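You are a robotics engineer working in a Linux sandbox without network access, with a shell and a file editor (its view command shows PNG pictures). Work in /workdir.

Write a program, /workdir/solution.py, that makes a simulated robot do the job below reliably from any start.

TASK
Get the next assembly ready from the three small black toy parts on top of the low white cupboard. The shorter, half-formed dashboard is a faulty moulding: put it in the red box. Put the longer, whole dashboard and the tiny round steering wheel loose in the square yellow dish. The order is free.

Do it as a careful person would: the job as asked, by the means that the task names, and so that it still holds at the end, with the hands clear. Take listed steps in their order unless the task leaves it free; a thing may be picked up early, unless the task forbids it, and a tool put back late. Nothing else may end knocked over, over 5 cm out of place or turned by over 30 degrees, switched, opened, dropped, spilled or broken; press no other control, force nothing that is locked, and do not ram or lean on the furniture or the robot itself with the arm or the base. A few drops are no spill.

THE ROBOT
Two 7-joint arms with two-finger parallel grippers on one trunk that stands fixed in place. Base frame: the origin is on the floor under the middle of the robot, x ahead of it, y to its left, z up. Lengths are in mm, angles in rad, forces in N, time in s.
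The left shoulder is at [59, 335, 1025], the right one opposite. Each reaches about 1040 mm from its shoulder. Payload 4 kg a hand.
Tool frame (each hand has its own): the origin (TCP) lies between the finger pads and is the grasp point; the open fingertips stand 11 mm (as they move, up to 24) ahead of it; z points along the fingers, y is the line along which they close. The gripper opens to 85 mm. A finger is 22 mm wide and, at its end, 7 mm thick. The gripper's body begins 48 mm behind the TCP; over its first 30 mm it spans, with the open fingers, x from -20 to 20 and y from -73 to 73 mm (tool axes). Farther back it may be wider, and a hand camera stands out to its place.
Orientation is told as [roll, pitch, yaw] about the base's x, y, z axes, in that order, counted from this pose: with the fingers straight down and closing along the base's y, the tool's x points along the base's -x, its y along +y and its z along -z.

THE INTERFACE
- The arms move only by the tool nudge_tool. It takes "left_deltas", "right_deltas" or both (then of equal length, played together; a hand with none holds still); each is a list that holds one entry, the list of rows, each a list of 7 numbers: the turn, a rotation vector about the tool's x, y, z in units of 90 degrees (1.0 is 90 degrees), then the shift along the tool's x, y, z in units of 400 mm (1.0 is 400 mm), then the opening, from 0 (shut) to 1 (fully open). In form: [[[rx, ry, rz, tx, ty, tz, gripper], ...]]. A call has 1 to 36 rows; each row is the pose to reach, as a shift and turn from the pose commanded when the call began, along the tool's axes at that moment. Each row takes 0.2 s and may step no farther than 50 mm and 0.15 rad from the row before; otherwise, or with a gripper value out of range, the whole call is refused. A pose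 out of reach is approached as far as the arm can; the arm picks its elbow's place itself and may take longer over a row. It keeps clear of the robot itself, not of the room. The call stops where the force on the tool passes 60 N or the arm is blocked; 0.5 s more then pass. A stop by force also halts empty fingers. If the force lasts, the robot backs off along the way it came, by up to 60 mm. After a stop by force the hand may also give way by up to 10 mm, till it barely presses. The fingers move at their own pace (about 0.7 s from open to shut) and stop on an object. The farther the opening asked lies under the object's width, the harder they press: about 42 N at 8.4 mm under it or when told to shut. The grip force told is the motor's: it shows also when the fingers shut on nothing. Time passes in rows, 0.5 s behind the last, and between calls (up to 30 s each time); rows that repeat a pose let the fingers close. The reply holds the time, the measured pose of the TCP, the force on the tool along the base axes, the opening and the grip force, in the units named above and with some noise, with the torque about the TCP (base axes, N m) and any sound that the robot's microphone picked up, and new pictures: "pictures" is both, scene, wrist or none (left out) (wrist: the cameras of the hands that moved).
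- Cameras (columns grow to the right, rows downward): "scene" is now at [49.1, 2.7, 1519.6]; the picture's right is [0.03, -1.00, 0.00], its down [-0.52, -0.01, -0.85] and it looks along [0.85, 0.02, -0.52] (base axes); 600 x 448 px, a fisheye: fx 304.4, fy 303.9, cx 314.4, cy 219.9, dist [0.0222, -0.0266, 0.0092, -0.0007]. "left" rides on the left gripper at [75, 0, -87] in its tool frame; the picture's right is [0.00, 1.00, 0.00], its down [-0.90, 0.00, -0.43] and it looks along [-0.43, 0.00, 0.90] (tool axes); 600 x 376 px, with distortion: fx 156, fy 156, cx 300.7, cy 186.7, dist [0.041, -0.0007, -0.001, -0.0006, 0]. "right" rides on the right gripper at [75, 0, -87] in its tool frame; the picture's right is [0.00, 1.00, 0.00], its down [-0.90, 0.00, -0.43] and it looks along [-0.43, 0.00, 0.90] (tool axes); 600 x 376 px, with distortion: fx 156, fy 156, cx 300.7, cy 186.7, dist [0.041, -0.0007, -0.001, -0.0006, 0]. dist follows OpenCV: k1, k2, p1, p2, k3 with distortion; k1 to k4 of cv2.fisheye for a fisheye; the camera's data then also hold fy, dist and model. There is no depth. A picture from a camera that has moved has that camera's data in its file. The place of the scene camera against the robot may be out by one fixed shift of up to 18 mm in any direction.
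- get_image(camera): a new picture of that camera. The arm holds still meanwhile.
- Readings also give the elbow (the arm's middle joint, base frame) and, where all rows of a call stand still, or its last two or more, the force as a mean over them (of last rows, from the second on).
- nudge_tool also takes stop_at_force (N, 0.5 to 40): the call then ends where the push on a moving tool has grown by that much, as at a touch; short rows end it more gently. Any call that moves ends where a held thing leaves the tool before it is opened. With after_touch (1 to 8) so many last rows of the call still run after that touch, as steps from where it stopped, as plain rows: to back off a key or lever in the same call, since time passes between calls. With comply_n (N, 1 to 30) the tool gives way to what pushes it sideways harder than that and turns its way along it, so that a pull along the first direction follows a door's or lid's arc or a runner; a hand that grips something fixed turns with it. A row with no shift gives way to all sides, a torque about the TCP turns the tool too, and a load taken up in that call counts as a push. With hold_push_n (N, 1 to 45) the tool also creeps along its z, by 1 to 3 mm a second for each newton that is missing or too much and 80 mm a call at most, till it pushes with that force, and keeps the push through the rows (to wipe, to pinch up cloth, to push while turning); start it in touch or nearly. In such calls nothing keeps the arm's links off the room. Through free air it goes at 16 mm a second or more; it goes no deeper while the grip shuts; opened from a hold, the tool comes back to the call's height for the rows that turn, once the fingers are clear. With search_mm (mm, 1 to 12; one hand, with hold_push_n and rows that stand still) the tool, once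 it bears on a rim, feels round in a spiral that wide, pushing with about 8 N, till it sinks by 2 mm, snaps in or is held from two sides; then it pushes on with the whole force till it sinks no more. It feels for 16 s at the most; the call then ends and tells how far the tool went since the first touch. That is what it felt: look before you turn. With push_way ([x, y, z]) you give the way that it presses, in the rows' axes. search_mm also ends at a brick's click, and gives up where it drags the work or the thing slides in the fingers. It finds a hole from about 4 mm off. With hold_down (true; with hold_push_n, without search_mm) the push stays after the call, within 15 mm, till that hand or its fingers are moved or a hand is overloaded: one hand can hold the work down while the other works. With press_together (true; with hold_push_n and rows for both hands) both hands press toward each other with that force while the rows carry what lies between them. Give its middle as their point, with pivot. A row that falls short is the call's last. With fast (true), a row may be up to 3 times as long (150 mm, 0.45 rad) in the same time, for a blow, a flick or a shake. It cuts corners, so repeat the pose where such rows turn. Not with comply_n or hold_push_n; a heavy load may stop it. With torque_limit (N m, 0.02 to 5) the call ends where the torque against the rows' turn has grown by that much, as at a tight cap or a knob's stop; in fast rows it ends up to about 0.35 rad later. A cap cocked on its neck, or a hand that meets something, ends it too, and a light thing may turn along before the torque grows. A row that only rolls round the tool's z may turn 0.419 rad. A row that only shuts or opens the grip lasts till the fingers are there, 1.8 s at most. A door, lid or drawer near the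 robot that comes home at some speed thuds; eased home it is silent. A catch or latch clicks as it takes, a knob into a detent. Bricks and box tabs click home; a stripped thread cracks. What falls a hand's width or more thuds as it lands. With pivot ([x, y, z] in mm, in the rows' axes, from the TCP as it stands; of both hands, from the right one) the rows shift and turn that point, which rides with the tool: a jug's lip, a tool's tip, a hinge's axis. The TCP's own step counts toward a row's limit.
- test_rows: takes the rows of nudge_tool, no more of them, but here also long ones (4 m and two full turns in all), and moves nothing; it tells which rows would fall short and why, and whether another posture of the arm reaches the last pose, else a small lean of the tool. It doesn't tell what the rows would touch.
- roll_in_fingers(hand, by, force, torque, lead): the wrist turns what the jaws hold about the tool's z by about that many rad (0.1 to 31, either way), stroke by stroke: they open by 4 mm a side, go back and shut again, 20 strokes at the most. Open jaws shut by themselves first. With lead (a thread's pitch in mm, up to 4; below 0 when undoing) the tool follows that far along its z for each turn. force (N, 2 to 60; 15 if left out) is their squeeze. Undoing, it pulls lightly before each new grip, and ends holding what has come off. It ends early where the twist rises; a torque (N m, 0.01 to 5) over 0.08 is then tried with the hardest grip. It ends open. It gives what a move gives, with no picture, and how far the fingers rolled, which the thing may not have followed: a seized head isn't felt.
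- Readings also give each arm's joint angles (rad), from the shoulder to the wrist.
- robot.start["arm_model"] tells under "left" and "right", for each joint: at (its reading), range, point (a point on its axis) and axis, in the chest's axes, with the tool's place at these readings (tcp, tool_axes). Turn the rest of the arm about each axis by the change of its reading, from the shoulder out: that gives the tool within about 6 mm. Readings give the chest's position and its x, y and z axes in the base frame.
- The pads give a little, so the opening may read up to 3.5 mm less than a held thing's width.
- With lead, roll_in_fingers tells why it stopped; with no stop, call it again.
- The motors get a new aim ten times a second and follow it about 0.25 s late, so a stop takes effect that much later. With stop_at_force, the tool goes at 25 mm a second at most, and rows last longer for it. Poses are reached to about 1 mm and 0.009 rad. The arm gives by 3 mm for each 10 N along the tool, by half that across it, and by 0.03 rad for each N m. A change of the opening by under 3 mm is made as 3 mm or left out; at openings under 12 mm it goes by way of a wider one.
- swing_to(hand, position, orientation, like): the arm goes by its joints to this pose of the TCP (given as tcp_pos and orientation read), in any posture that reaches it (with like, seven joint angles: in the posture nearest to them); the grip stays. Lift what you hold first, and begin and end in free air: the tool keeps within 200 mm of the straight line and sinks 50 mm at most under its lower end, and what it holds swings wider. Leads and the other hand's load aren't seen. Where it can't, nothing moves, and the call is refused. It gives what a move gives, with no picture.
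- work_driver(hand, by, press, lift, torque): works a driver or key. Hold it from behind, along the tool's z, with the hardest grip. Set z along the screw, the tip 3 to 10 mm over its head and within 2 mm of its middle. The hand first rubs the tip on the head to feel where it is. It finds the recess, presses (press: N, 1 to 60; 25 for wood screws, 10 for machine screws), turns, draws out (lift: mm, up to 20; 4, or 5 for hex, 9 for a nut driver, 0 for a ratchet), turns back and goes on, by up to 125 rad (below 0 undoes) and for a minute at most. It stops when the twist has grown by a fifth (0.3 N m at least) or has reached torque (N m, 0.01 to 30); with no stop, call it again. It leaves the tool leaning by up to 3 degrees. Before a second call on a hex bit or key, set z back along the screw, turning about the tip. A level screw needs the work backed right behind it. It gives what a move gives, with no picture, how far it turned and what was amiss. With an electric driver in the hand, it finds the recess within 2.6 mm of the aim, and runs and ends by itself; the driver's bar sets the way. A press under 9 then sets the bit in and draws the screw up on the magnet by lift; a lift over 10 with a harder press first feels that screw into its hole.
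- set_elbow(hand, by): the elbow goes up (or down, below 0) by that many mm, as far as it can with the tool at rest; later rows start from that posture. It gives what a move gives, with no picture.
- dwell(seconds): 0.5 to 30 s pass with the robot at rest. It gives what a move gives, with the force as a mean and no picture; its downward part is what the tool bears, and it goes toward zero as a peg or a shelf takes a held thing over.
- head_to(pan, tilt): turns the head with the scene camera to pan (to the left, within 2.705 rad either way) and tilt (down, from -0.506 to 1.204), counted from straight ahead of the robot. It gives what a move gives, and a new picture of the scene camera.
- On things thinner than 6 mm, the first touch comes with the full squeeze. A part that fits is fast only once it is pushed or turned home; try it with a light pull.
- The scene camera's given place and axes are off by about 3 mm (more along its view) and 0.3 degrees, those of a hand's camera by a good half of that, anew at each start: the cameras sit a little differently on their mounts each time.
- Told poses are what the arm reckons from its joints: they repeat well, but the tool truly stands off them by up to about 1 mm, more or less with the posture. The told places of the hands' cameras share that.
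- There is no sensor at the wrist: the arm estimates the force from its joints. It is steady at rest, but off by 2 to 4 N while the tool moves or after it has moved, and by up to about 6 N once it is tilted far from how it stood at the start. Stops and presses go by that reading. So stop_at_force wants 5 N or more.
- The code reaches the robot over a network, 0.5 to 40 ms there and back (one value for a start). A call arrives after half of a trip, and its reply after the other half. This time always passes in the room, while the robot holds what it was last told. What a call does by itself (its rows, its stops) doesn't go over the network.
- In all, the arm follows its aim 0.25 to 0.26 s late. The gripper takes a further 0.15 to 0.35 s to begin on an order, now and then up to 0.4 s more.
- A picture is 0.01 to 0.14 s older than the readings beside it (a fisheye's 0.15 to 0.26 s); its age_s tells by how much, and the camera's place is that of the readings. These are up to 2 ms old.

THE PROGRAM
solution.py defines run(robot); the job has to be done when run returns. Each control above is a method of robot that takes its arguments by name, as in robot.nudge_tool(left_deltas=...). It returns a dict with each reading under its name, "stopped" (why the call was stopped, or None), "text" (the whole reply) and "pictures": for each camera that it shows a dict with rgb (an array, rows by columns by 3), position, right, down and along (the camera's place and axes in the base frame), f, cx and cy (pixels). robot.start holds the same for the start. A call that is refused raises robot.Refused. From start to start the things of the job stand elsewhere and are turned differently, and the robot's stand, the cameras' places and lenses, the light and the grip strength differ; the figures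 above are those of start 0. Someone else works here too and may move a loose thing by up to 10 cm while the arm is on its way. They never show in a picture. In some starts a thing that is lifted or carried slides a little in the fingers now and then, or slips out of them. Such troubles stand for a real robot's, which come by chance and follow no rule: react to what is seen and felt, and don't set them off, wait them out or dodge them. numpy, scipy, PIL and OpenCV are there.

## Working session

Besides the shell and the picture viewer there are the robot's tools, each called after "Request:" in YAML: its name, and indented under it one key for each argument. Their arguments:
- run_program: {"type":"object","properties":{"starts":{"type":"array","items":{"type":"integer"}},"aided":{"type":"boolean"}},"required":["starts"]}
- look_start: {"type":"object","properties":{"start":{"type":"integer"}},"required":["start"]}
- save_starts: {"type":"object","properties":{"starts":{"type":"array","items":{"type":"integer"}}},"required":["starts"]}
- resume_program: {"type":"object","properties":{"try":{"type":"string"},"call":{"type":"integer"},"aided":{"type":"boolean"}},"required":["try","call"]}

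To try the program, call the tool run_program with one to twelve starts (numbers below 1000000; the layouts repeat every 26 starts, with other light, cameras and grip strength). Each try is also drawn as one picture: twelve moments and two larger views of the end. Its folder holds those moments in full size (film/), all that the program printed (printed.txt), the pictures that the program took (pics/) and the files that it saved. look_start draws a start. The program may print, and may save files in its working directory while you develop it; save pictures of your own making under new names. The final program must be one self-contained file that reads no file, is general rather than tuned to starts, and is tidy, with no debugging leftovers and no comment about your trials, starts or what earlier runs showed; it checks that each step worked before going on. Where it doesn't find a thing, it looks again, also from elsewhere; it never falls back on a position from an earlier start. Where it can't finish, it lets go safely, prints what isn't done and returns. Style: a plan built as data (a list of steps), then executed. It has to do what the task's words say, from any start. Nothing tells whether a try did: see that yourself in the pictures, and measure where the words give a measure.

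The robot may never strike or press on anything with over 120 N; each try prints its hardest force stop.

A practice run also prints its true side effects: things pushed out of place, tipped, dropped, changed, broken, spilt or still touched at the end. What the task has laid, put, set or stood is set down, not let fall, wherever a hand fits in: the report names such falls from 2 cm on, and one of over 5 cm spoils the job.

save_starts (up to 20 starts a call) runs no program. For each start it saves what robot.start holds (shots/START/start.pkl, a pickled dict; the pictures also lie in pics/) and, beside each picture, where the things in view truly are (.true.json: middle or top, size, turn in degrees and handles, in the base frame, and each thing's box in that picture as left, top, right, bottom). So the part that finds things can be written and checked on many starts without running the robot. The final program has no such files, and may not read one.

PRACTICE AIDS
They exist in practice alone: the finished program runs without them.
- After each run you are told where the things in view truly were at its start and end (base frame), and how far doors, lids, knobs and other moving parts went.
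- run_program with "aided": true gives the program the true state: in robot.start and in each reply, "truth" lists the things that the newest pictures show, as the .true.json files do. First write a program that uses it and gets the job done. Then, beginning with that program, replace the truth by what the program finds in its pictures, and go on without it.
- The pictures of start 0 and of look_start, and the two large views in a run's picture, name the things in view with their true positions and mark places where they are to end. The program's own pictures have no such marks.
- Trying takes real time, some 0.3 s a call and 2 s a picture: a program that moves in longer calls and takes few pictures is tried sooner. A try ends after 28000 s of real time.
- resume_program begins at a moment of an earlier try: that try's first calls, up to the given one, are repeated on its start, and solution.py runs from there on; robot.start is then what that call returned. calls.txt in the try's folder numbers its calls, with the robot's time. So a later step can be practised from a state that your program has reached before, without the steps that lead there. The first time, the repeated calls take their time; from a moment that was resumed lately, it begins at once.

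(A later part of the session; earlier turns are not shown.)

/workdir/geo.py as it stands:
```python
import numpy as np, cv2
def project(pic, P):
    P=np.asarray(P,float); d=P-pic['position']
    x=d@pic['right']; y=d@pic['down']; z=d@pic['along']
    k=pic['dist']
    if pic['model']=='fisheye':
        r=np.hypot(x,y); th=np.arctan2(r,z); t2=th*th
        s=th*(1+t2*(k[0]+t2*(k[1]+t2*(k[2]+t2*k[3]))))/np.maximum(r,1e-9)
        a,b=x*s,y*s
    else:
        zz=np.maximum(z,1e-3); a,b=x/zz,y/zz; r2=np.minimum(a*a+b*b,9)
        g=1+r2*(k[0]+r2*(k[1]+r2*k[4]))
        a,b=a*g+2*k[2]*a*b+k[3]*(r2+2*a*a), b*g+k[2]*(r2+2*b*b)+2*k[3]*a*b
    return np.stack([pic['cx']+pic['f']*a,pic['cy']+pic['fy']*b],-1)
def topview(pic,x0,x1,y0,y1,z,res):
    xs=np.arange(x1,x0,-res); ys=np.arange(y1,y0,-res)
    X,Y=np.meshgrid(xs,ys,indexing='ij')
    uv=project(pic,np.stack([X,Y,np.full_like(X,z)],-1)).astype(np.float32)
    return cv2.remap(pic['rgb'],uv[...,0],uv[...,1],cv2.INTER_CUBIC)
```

View /workdir/view/t0.png

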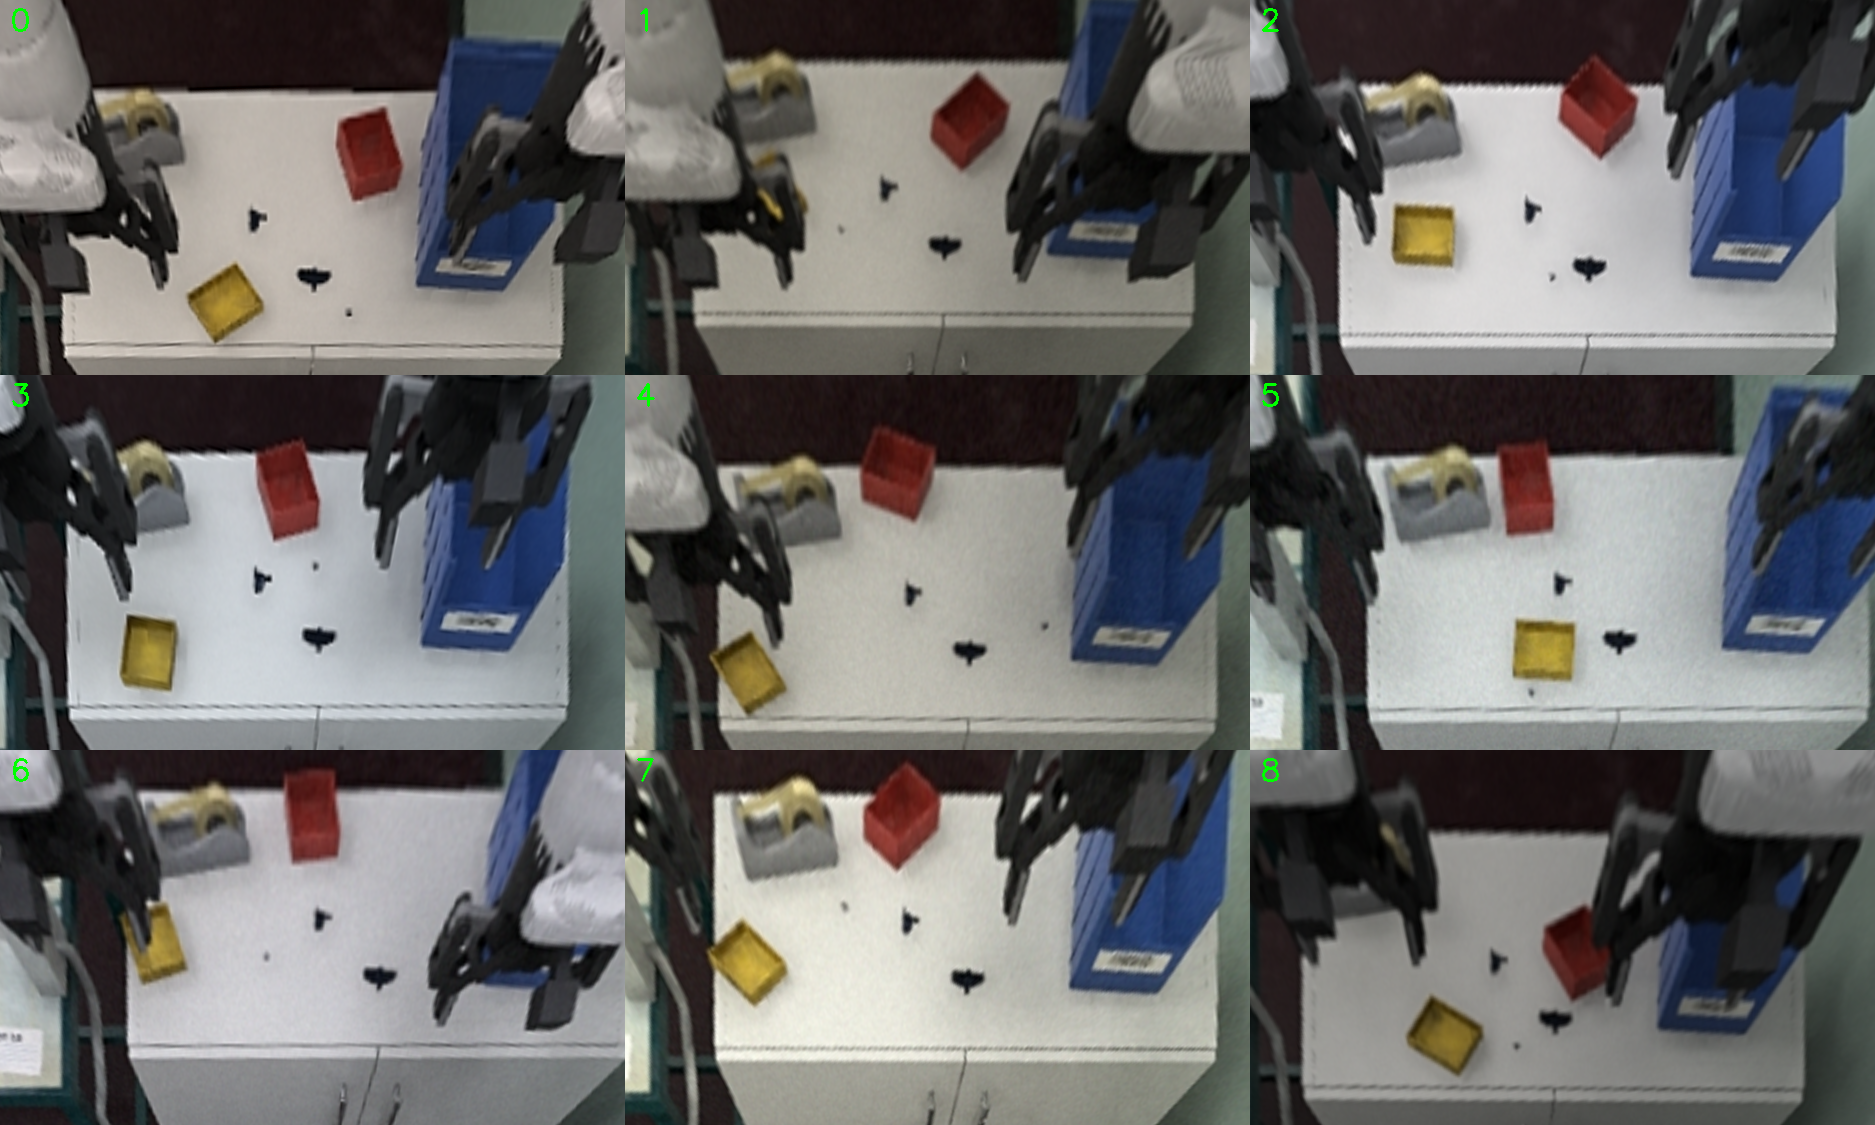

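View /workdir/view/t1.png

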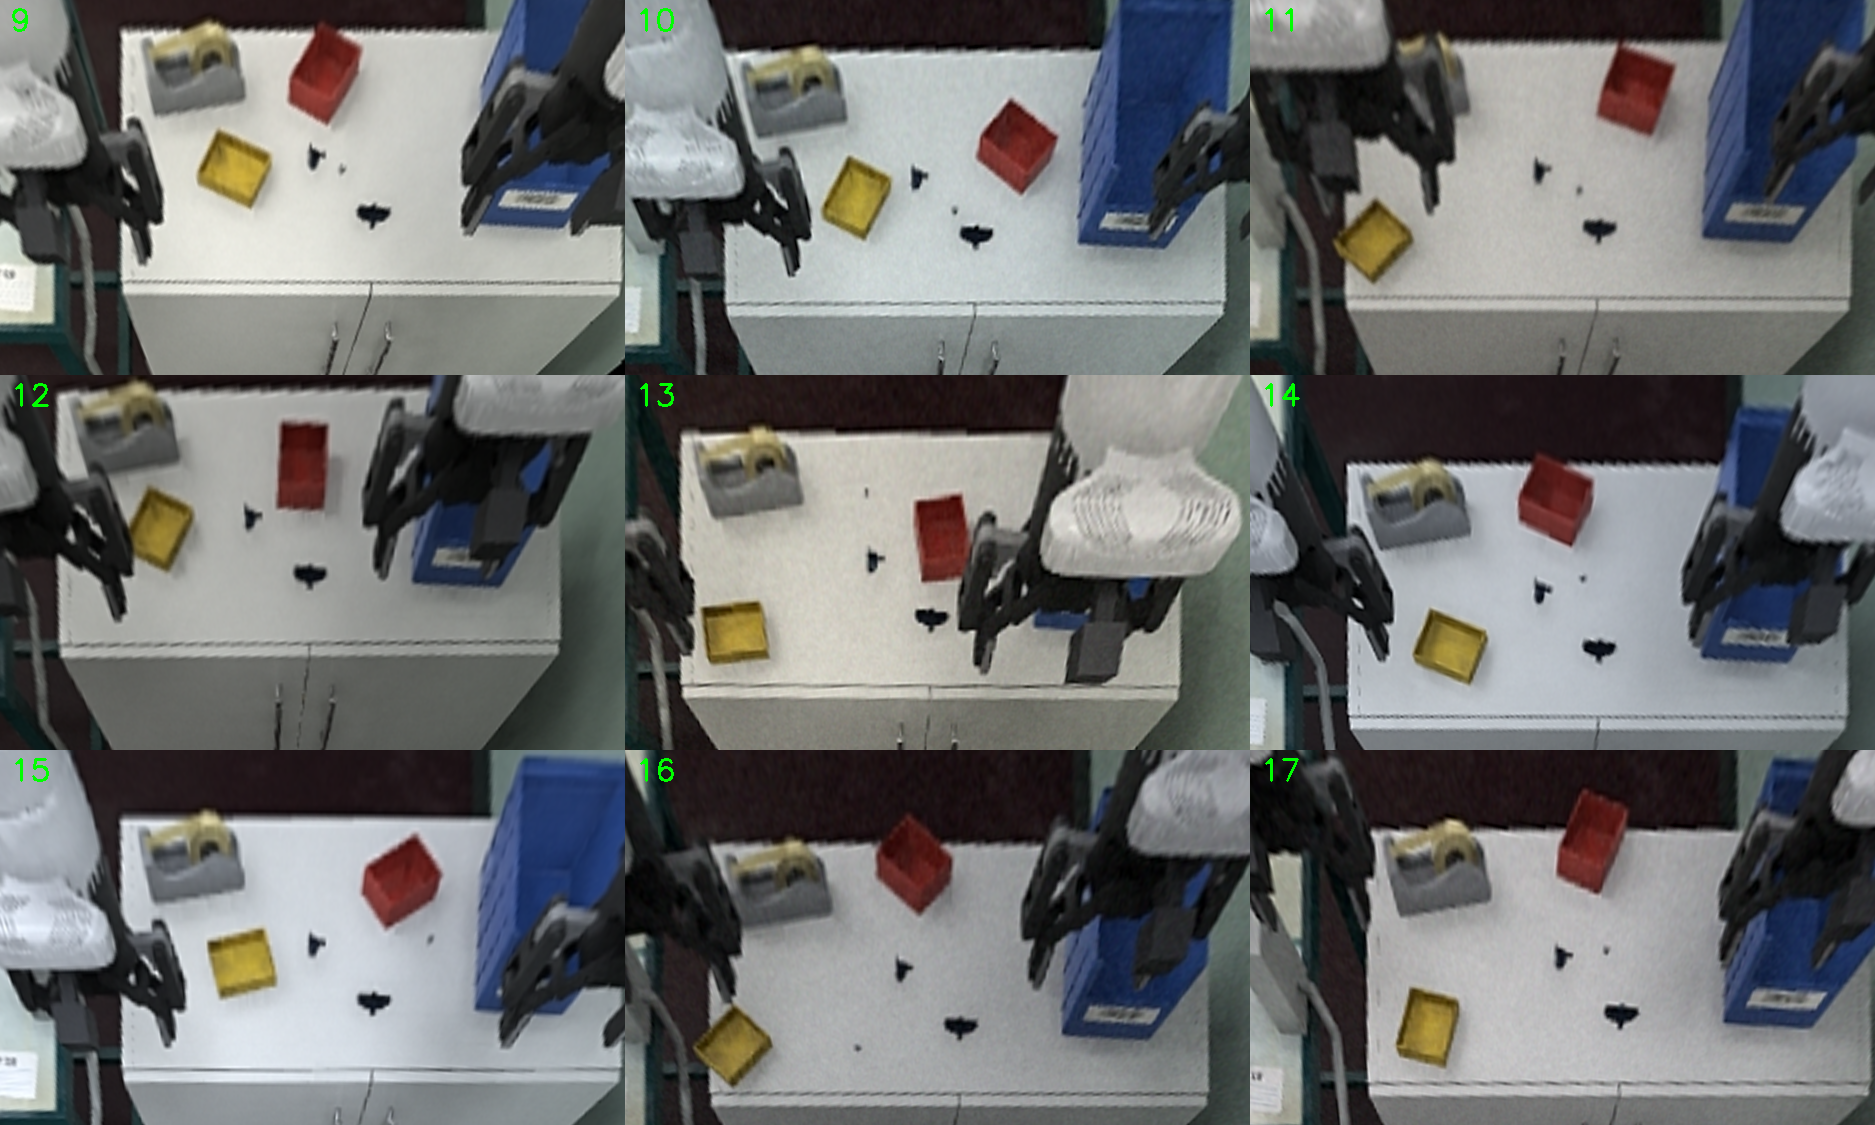

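View /workdir/view/t2.png

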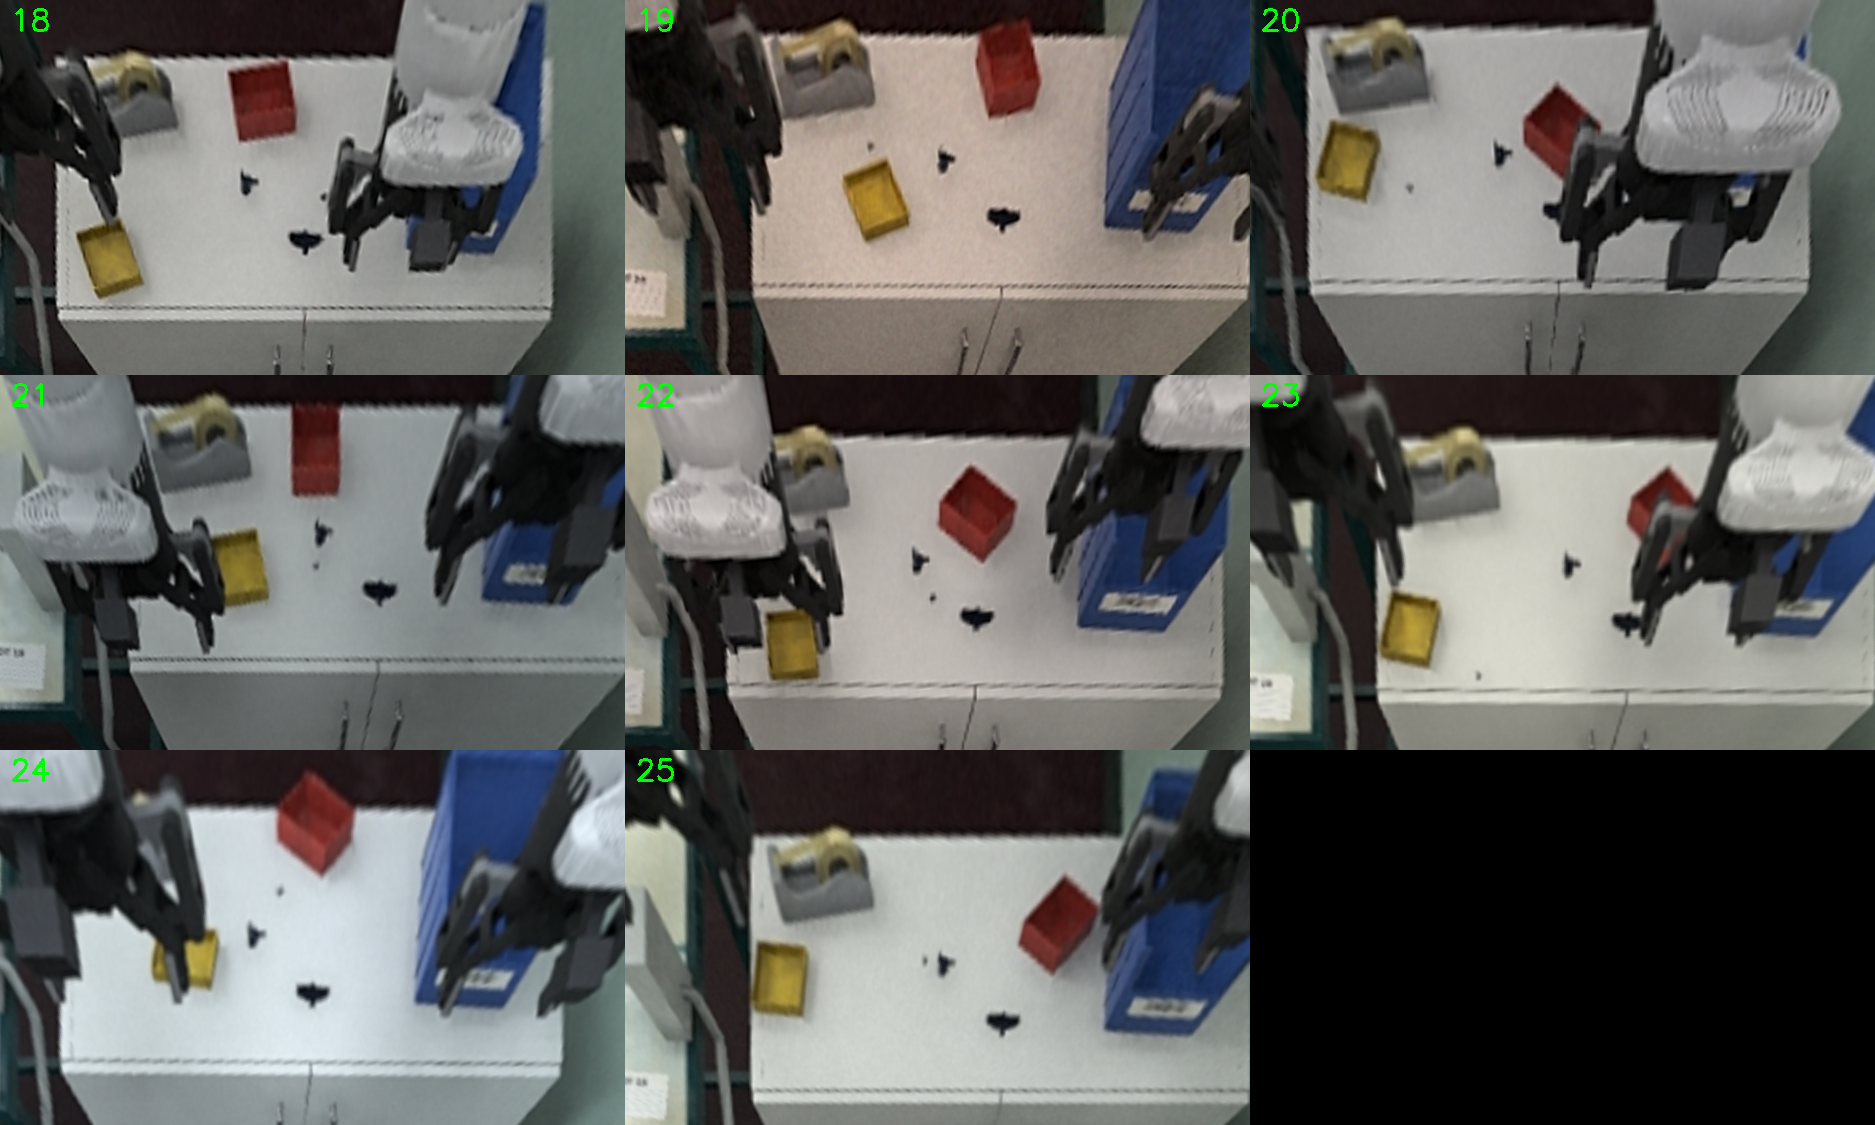

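```bash
cd /workdir; cat > solution.py <<'E'
import numpy as np, pickle, json
from scipy.spatial.transform import Rotation as Rot
R0=np.diag([-1.,1.,-1.])
def rot(rpy): return Rot.from_euler('xyz',rpy).as_matrix()@R0
class A:
    def __init__(s,robot): s.r=robot; s.last=robot.start; s.open={'left':1.,'right':1.}; s.n=0
    def pose(s,h): return np.array(s.last[h+'_tcp_pos']), rot(s.last[h+'_orientation'])
    def go(s,h,p,R=None,op=None,step=40,hold=1,**kw):
        p0,Ra=s.pose(h)
        if R is None: R=Ra
        if op is not None: s.open[h]=op/85
        d=Ra.T@(np.array(p,float)-p0); w=Rot.from_matrix(Ra.T@R).as_rotvec()
        n=max(1,int(np.ceil(max(np.linalg.norm(d)/step,np.linalg.norm(w)/0.14))))
        rows=[[*(w*i/n/(np.pi/2)),*(d*i/n/400),s.open[h]] for i in range(1,n+1)]
        rows+= [rows[-1]]*hold
        s.last=s.r.nudge_tool(**{h+'_deltas':[[list(map(float,r)) for r in rows]]},**kw)
        L=s.last
        print(h,'->',np.round(p,1),'got',L[h+'_tcp_pos'],L[h+'_orientation'],'F',L[h+'_ft_force'],'w',L[h+'_grip_width'],L[h+'_gripper_force'],L['stopped'],L['clock'])
        if L.get('pictures'):
            pickle.dump(L,open(f'obs{s.n:02d}.pkl','wb')); s.n+=1
            print('   truth',[(t['name'],t['centre'],t['size'],t['yaw'],t['tilt']) for t in L.get('truth',[])] if isinstance(L.get('truth'),list) else L.get('truth'))
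        return L
def run(robot):
    a=A(robot); h='right'
    print(robot.start.get('truth'))
    D=rot([0,0,0])
    a.go(h,[600,-100,1000],D,pictures='wrist')
    print(a.last['text'])
    a.go(h,[640,-110,860],D,pictures='wrist')
    a.go(h,[581,-117,850],D,pictures='wrist')
    a.go(h,[581,-117,835],D,op=30,hold=4,pictures='wrist')
    a.go(h,[637,-63,860],D,op=85,hold=4,pictures='wrist')
    a.go(h,[690,-63,850],D,pictures='wrist')
    a.go(h,[732,28,860],D,pictures='wrist')
    a.go(h,[790,28,850],D,pictures='wrist')
    a.go(h,[732,28,860],rot([0,0,1.57]),pictures='wrist')
    a.go(h,[637,-63,860],rot([0,0,1.57]),pictures='wrist')
    a.go(h,[730,-100,850],D)
    for op in [85,60,40,25,15,8,0]:
        a.go(h,[730,-100,835],D,op=op,hold=5)
        a.go(h,[730,-100,805],D,step=2,hold=0,stop_at_force=6,pictures='wrist')
        print(a.last['text'] if op==85 else '')
        a.last=robot.dwell(seconds=0.5); print('   dwell',a.last[h+'_tcp_pos'],a.last[h+'_ft_force'])
        a.go(h,[730,-100,835],D)
    a.go(h,[600,-100,1000],D,op=85)
E
```

```text
(no output)
```

Request:
run_program:
  starts: [0]
  aided: true

```text
start 0: the program crashed; ended at 5 s after 3 calls; force stops 0; side effects: none; picture: runs/003_start0/film.png
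truly, at the start (base frame, mm): half-moulded toy dashboard middle [732.0, 28.0, 807.0], turned 0.0 degrees; red reject box middle [821.0, -145.0, 817.0], turned -163.0 degrees; bare toy dashboard middle [637.0, -63.0, 806.0], turned -89.0 degrees; yellow weighing dish middle [597.0, 79.0, 810.0], turned 124.0 degrees
truly, at the end (base frame, mm): half-moulded toy dashboard middle [732.0, 28.0, 807.0], turned 0.0 degrees; red reject box middle [821.0, -145.0, 817.0], turned -163.0 degrees; bare toy dashboard middle [637.0, -63.0, 806.0], turned -89.0 degrees; yellow weighing dish middle [597.0, 79.0, 810.0], turned 124.0 degrees; toy steering wheel middle [584.0, -116.0, 805.0], turned -14.0 degrees; parts bin middle [740.0, -300.0, 862.0], turned -93.0 degrees; tape dispenser middle [840.0, 220.0, 836.0], turned -80.0 degrees; right supply cupboard door middle [529.0, -259.0, 441.0], turned to 0.0 degrees (shut 0.0, open 108.0)
truly, parts that move: right supply cupboard door turns from 0 (shut) to 108 (open) degrees: 0 at the start, 0 to 0 on the way, 0 at the end
', [597.0, 79.0, 810.0], [94.0, 76.0, 20.0], 124.0, 0), ('toy steering wheel', [584.0, -116.0, 805.0], [11.0, 11.0, 9.0], -14.0, 0), ('parts bin', [740.0, -300.0, 862.0], [150.0, 235.0, 125.0], -93.0, 0), ('tape dispenser', [840.0, 220.0, 836.0], [150.0, 58.0, 72.0], -80.0, 0)]
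clock: 2.3
left_tcp_pos: [429.6, 164.0, 1072.3]
left_orientation: [0.0, 0.0, 0.0]
left_ft_force: [0.3, 0.5, -0.4]
left_wrist_torque: [-0.04, 0.15, 0.06]
left_grip_width: 85.3
left_gripper_force: 0.1
left_joint angles: [-0.239, 0.358, -0.939, 1.489, 0.29, 1.442, 2.435]
left_elbow: [196.9, 372.1, 1421.1]
right_tcp_pos: [599.3, -100.4, 999.8]
right_orientation: [0.002, 0.0, 0.0]
right_ft_force: [-1.2, -0.5, 0.7]
right_wrist_torque: [0.12, -0.14, 0.05]
right_grip_width: 85.3
right_gripper_force: 0.0
right_joint angles: [0.061, 0.848, -0.888, 0.955, 0.62, 1.566, 2.395]
right_elbow: [372.1, -319.1, 1307.0]
right joints allow a turn about the tool's z of: [5.934, -0.698]
chest position: [0.1, 0.0, 1024.9]
chest axes: [[1.0, 0.0, 0.0], [0.0, 1.0, 0.0], [0.0, 0.0, 1.0]]
head pan, tilt: [0.026, 0.552]
right -> [ 640 -110  860] got [640.5, -110.1, 859.6] [0.002, 0.0, -0.002] F [0.5, 0.0, 0.7] w 85.3 0.0 None 3.8
   truth [('half-moulded toy dashboard', [732.0, 28.0, 807.0], [35.0, 16.0, 28.0], 0.0, 83), ('red reject box', [821.0, -145.0, 817.0], [94.0, 74.0, 35.0], -163.0, 0), ('bare toy dashboard', [637.0, -63.0, 806.0], [55.0, 16.0, 28.0], -89.0, 86), ('yellow weighing dish', [597.0, 79.0, 810.0], [94.0, 76.0, 20.0], 124.0, 0), ('toy steering wheel', [584.0, -116.0, 805.0], [11.0, 11.0, 9.0], -14.0, 0), ('parts bin', [740.0, -300.0, 862.0], [150.0, 235.0, 125.0], -93.0, 0), ('tape dispenser', [840.0, 220.0, 836.0], [150.0, 58.0, 72.0], -80.0, 0)]
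right -> [ 581 -117  850] got [581.0, -117.0, 850.6] [0.0, 0.0, 0.0] F [-0.2, -3.5, 0.0] w 85.3 0.0 None 4.9
Traceback (most recent call last):
  File "solution.py", line 30, in run
    a.go(h,[581,-117,850],D,pictures='wrist')
    ~~~~^^^^^^^^^^^^^^^^^^^^^^^^^^^^^^^^^^^^^
  File "solution.py", line 21, in go
    print('   truth',[(t['name'],t['centre'],t['size'],t['yaw'],t['tilt']) for t in L.get('truth',[])] if isinstance(L.get('truth'),list) else L.get('truth'))
                                             ~^^^^^^^^
KeyError: 'size'
```

```bash
cd /workdir; python3 - <<'E'
s=open('solution.py').read()
import re
a=s.index("            print('   truth'"); b=s.index("\n",a)
s=s[:a]+"            pass"+s[b:]
s=s.replace("    print(robot.start.get('truth'))\n","").replace("    print(a.last['text'])\n","")
open('solution.py','w').write(s)
E
```

```text
(no output)
```

Request:
run_program:
  starts: [0]
  aided: true

```text
start 0: the program ran to its end; ended at 64 s after 40 calls; force stops 0; side effects: none; picture: runs/004_start0/film.png
truly, at the start (base frame, mm): half-moulded toy dashboard middle [732.0, 28.0, 807.0], turned 0.0 degrees; red reject box middle [821.0, -145.0, 817.0], turned -163.0 degrees; bare toy dashboard middle [637.0, -63.0, 806.0], turned -89.0 degrees; yellow weighing dish middle [597.0, 79.0, 810.0], turned 124.0 degrees
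truly, at the end (base frame, mm): half-moulded toy dashboard middle [732.0, 28.0, 807.0], turned 0.0 degrees; red reject box middle [821.0, -145.0, 817.0], turned -163.0 degrees; bare toy dashboard middle [637.0, -63.0, 806.0], turned -89.0 degrees; yellow weighing dish middle [597.0, 79.0, 810.0], turned 124.0 degrees; toy steering wheel middle [584.0, -116.0, 805.0], turned -14.0 degrees; parts bin middle [740.0, -300.0, 862.0], turned -93.0 degrees; tape dispenser middle [840.0, 220.0, 836.0], turned -80.0 degrees
truly, parts that move: right supply cupboard door turns from 0 (shut) to 108 (open) degrees: 0 at the start, 0 to 0 on the way, 0 at the end
5.9

   dwell [729.7, -100.0, 822.8] [-2.3, -2.3, 1.5]
right -> [ 730 -100  835] got [729.4, -100.2, 834.6] [0.0, -0.002, 0.002] F [1.0, -1.0, -1.5] w 40.3 0.1 None 37.9
right -> [ 730 -100  835] got [730.5, -100.3, 835.5] [0.0, 0.007, -0.005] F [0.3, -1.8, 0.5] w 25.2 0.1 None 39.6
right -> [ 730 -100  805] got [729.5, -99.6, 824.1] [0.0, -0.002, -0.005] F [-1.9, -0.6, 2.8] w 25.2 0.1 stopped in row 9 (right hand): the force on the tool changed by as much as was asked; the commanded pose now lies on the row's line, as far along as the tool got 41.9

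   dwell [730.7, -100.5, 823.9] [-0.8, 0.0, 1.1]
right -> [ 730 -100  835] got [729.6, -99.4, 834.9] [0.0, -0.002, 0.003] F [-1.2, 0.4, 0.7] w 25.2 0.1 None 43.8
right -> [ 730 -100  835] got [730.2, -100.2, 835.2] [0.0, 0.007, 0.004] F [-0.6, 0.4, 0.9] w 15.1 0.0 None 45.5
right -> [ 730 -100  805] got [730.6, -100.5, 824.4] [0.0, -0.002, -0.002] F [-1.3, -2.2, 2.0] w 15.1 0.0 stopped in row 9 (right hand): the force on the tool changed by as much as was asked; the commanded pose now lies on the row's line, as far along as the tool got 47.9

   dwell [730.6, -100.5, 824.4] [-1.4, -2.2, 1.6]
right -> [ 730 -100  835] got [729.1, -99.3, 835.5] [0.002, 0.003, -0.002] F [-1.8, -0.3, 1.2] w 15.1 0.1 None 49.8
right -> [ 730 -100  835] got [730.5, -100.6, 834.0] [0.002, 0.003, -0.002] F [-0.9, 0.5, 2.0] w 8.3 0.2 None 51.5
right -> [ 730 -100  805] got [730.2, -99.8, 824.5] [-0.003, -0.002, 0.0] F [-1.7, -0.9, 0.9] w 8.3 0.1 stopped in row 10 (right hand): the force on the tool changed by as much as was asked; the commanded pose now lies on the row's line, as far along as the tool got 54.0

   dwell [730.3, -100.9, 824.4] [-1.6, -0.4, 0.0]
right -> [ 730 -100  835] got [730.2, -99.7, 834.2] [-0.003, -0.002, -0.002] F [0.1, -1.3, 0.9] w 8.3 0.1 None 56.0
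right -> [ 730 -100  835] got [730.0, -100.1, 835.7] [0.005, -0.002, 0.005] F [-0.4, -1.2, 0.7] w 0.0 33.6 None 57.7
right -> [ 730 -100  805] got [730.1, -99.8, 824.0] [0.003, 0.0, 0.005] F [-0.4, -0.2, 1.3] w 0.0 34.0 stopped in row 10 (right hand): the force on the tool changed by as much as was asked; the commanded pose now lies on the row's line, as far along as the tool got 60.2

   dwell [730.3, -100.0, 824.0] [-0.1, -0.2, 0.8]
right -> [ 730 -100  835] got [729.3, -99.6, 834.3] [-0.004, 0.007, -0.003] F [0.4, -1.3, 1.0] w 0.0 33.8 None 62.2
right -> [ 600 -100 1000] got [600.2, -99.4, 1000.7] [-0.005, -0.004, -0.001] F [-0.3, 0.0, -1.0] w 85.3 0.0 None 64.1
```

```bash
cd /workdir; ls runs/004_start0 runs/004_start0/pics | head -80; grep -v '^[a-z_]* \?[a-z]*:' runs/004_start0/printed.txt | cut -c1-170 | head -32; cat runs/004_start0/calls.txt | head -5
```

```text
runs/004_start0:
calls.txt
film
film.png
obs00.pkl
obs01.pkl
obs02.pkl
obs03.pkl
obs04.pkl
obs05.pkl
obs06.pkl
obs07.pkl
obs08.pkl
obs09.pkl
obs10.pkl
obs11.pkl
obs12.pkl
obs13.pkl
obs14.pkl
obs15.pkl
obs16.pkl
pics
printed.txt
solution.py

runs/004_start0/pics:
000_left.json
000_left.png
000_right.json
000_right.png
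000_scene.json
000_scene.png
001_right.json
001_right.png
002_right.json
002_right.png
003_right.json
003_right.png
004_right.json
004_right.png
006_right.json
006_right.png
007_right.json
007_right.png
008_right.json
008_right.png
009_right.json
009_right.png
011_right.json
011_right.png
012_right.json
012_right.png
016_right.json
016_right.png
021_right.json
021_right.png
026_right.json
026_right.png
031_right.json
031_right.png
036_right.json
036_right.png
041_right.json
041_right.png
046_right.json
046_right.png
right -> [ 600 -100 1000] got [599.3, -100.4, 999.8] [0.002, 0.0, 0.0] F [-1.2, -0.5, 0.7] w 85.3 0.0 None 2.3
right -> [ 640 -110  860] got [640.5, -110.1, 859.6] [0.002, 0.0, -0.002] F [0.5, 0.0, 0.7] w 85.3 0.0 None 3.8
right -> [ 581 -117  850] got [581.0, -117.0, 850.6] [0.0, 0.0, 0.0] F [-0.2, -3.5, 0.0] w 85.3 0.0 None 4.9
right -> [ 581 -117  835] got [581.3, -117.1, 835.5] [0.0, 0.003, -0.002] F [-0.9, -1.2, 0.6] w 29.6 0.0 None 6.5
right -> [637 -63 860] got [636.0, -63.1, 859.2] [-0.007, 0.002, 0.005] F [-2.4, -1.6, 0.5] w 85.3 0.1 None 8.4
right -> [690 -63 850] got [690.5, -62.8, 850.4] [0.004, 0.0, -0.004] F [0.3, -1.3, 1.7] w 85.3 0.0 None 9.5
right -> [732  28 860] got [711.1, -12.6, 854.9] [0.007, -0.007, -0.002] F [-2.3, -1.5, -0.1] w 85.3 0.0 None 10.8
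right -> [790  28 850] got [712.8, -12.4, 855.9] [0.007, -0.014, -0.002] F [-1.7, -1.9, 0.5] w 85.3 0.0 None 11.7
right -> [732  28 860] got [712.2, -8.2, 855.7] [0.007, -0.018, 0.199] F [-0.4, -0.1, 1.2] w 85.3 0.0 None 12.6
right -> [637 -63 860] got [682.6, -30.0, 856.5] [0.0, -0.014, 0.729] F [1.4, -1.2, -1.2] w 85.3 0.1 None 15.4
right -> [ 730 -100  850] got [730.2, -101.0, 850.6] [0.003, -0.002, 0.002] F [-0.2, -0.5, 0.1] w 85.3 0.0 None 17.4
right -> [ 730 -100  835] got [730.2, -99.5, 835.0] [0.0, 0.002, 0.002] F [-0.1, -2.3, 1.7] w 85.3 0.0 None 19.1
right -> [ 730 -100  805] got [729.6, -99.0, 810.8] [0.002, 0.002, 0.002] F [-1.4, 0.0, 1.5] w 85.3 0.3 stopped in row 16 (right hand): the force on the tool changed by a
right joints allow a turn about the tool's z of: [5.585, -0.524]
head pan, tilt: [0.026, 0.552]
stopped in row 16 (right hand): the force on the tool changed by as much as was asked; the commanded pose now lies on the row's line, as far along as the tool got
   dwell [729.7, -99.1, 810.8] [-1.1, 0.1, 1.3]
right -> [ 730 -100  835] got [730.0, -100.7, 835.6] [-0.005, -0.003, -0.005] F [-1.4, -1.5, 0.8] w 85.3 0.0 None 25.0
right -> [ 730 -100  835] got [730.0, -99.6, 834.4] [0.002, -0.003, 0.002] F [-0.8, -0.1, 1.9] w 60.3 0.1 None 26.7
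right -> [ 730 -100  805] got [730.0, -100.2, 819.0] [0.002, -0.002, 0.002] F [0.2, -0.8, 2.1] w 60.3 0.2 stopped in row 12 (right hand): the force on the tool changed by

   dwell [730.1, -100.2, 819.0] [0.2, -0.5, 1.8]
right -> [ 730 -100  835] got [730.3, -99.4, 834.5] [0.002, 0.007, 0.002] F [-0.9, 0.2, 1.7] w 60.3 0.1 None 31.6
right -> [ 730 -100  835] got [730.2, -100.2, 834.5] [-0.007, -0.004, -0.007] F [0.6, -0.1, 2.9] w 40.3 0.0 None 33.3
right -> [ 730 -100  805] got [729.6, -100.1, 822.8] [0.0, -0.002, 0.002] F [-2.6, -2.3, 1.6] w 40.3 0.2 stopped in row 10 (right hand): the force on the tool changed by 

   dwell [729.7, -100.0, 822.8] [-2.3, -2.3, 1.5]
right -> [ 730 -100  835] got [729.4, -100.2, 834.6] [0.0, -0.002, 0.002] F [1.0, -1.0, -1.5] w 40.3 0.1 None 37.9
right -> [ 730 -100  835] got [730.5, -100.3, 835.5] [0.0, 0.007, -0.005] F [0.3, -1.8, 0.5] w 25.2 0.1 None 39.6
right -> [ 730 -100  805] got [729.5, -99.6, 824.1] [0.0, -0.002, -0.005] F [-1.9, -0.6, 2.8] w 25.2 0.1 stopped in row 9 (right hand): the force on the tool changed by a

   dwell [730.7, -100.5, 823.9] [-0.8, 0.0, 1.1]
1 2.3 s nudge_tool
2 3.8 s nudge_tool
3 4.9 s nudge_tool
4 6.5 s nudge_tool
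5 8.4 s nudge_tool
```

```bash
cd /workdir; python3 - <<'E'
import cv2,numpy as np,glob
f=sorted(glob.glob('runs/004_start0/pics/0*_right.png'))[1:]
ims=[cv2.imread(x) for x in f]
q=[ims[i] for i in [1,2,3,4,5,6,9,13,16]]
cv2.imwrite('view/a.png',np.vstack([np.hstack(q[i*3:i*3+3]) for i in range(3)]))
E
```

```text
(no output)
```

View /workdir/view/a.png

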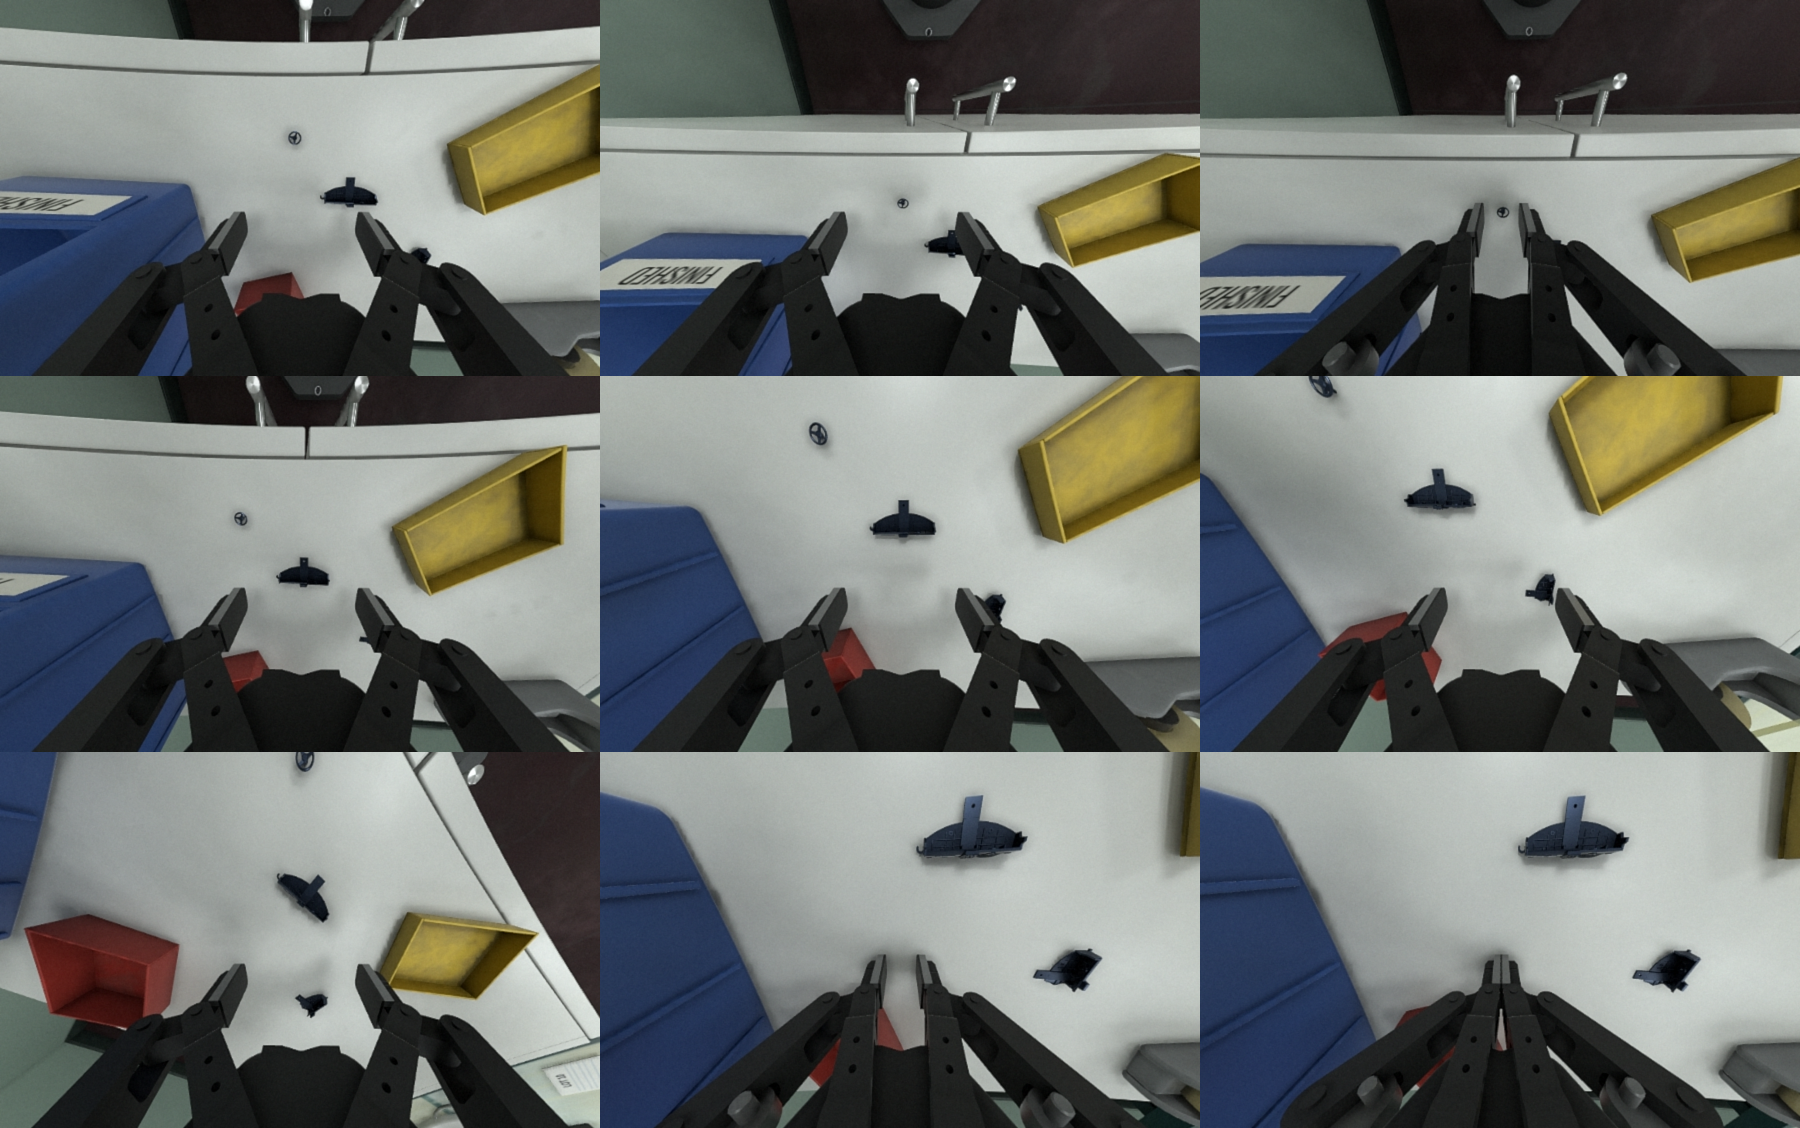

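View /workdir/runs/004_start0/film.png

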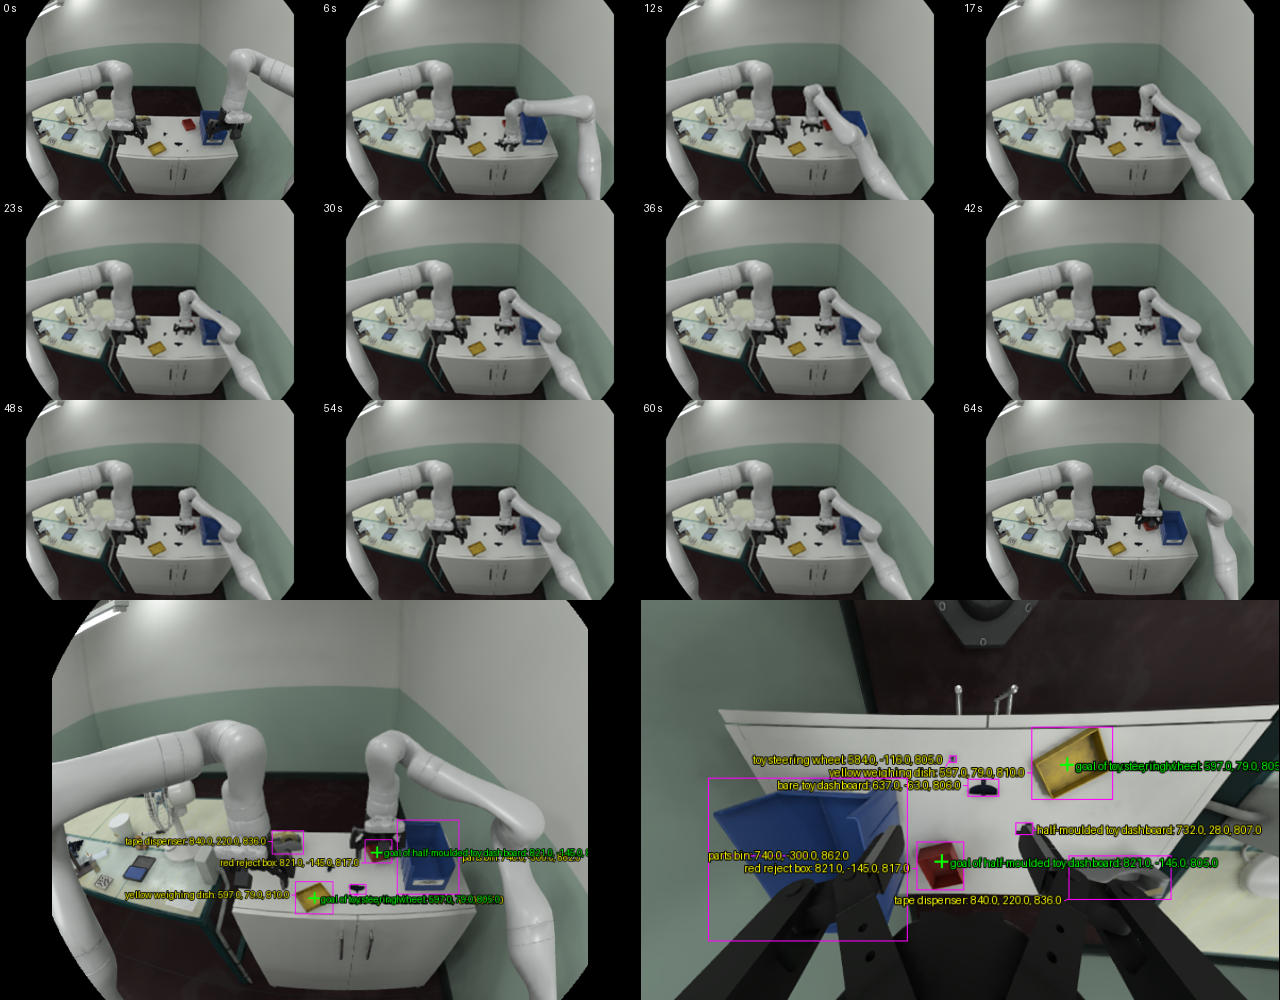

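```bash
cd /workdir; cat > zoom.py <<'E'
import pickle,cv2,numpy as np,sys
from geo import *
def virt(pic,c,half=35,n=300):
    c=np.array(c,float); a=c-pic['position']; D=np.linalg.norm(a); a/=D
    up=np.array([0,0,1.]) if abs(a[2])<0.9 else np.array([1.,0,0])
    r=np.cross(a,up); r/=np.linalg.norm(r); d=np.cross(a,r)
    t=np.linspace(-half,half,n); V,U=np.meshgrid(t,t,indexing='ij')
    uv=project(pic,c+U[...,None]*r+V[...,None]*d).astype(np.float32)
    im=cv2.remap(pic['rgb'],uv[...,0],uv[...,1],cv2.INTER_CUBIC)
    im=(255*(im/255.)**0.55).astype(np.uint8)[:,:,::-1].copy()
    cv2.putText(im,str(np.round(a,2)),(5,15),0,.45,(0,0,255),1)
    return im
if __name__=='__main__':
    L=lambda i:pickle.load(open(f'runs/004_start0/obs{i:02d}.pkl','rb'))['pictures']['right']
    W=[584,-116,805];B=[637,-63,806];H=[732,28,807]
    rows=[[virt(L(i),B) for i in [4,5,6,9,13]],[virt(L(i),H) for i in [6,8,9,10,13]],[virt(L(i),W,12) for i in [1,3,4,5,6]]]
    cv2.imwrite('view/a.png',np.vstack([np.hstack(r) for r in rows]))
E
python3 zoom.py
```

```text
(no output)
```

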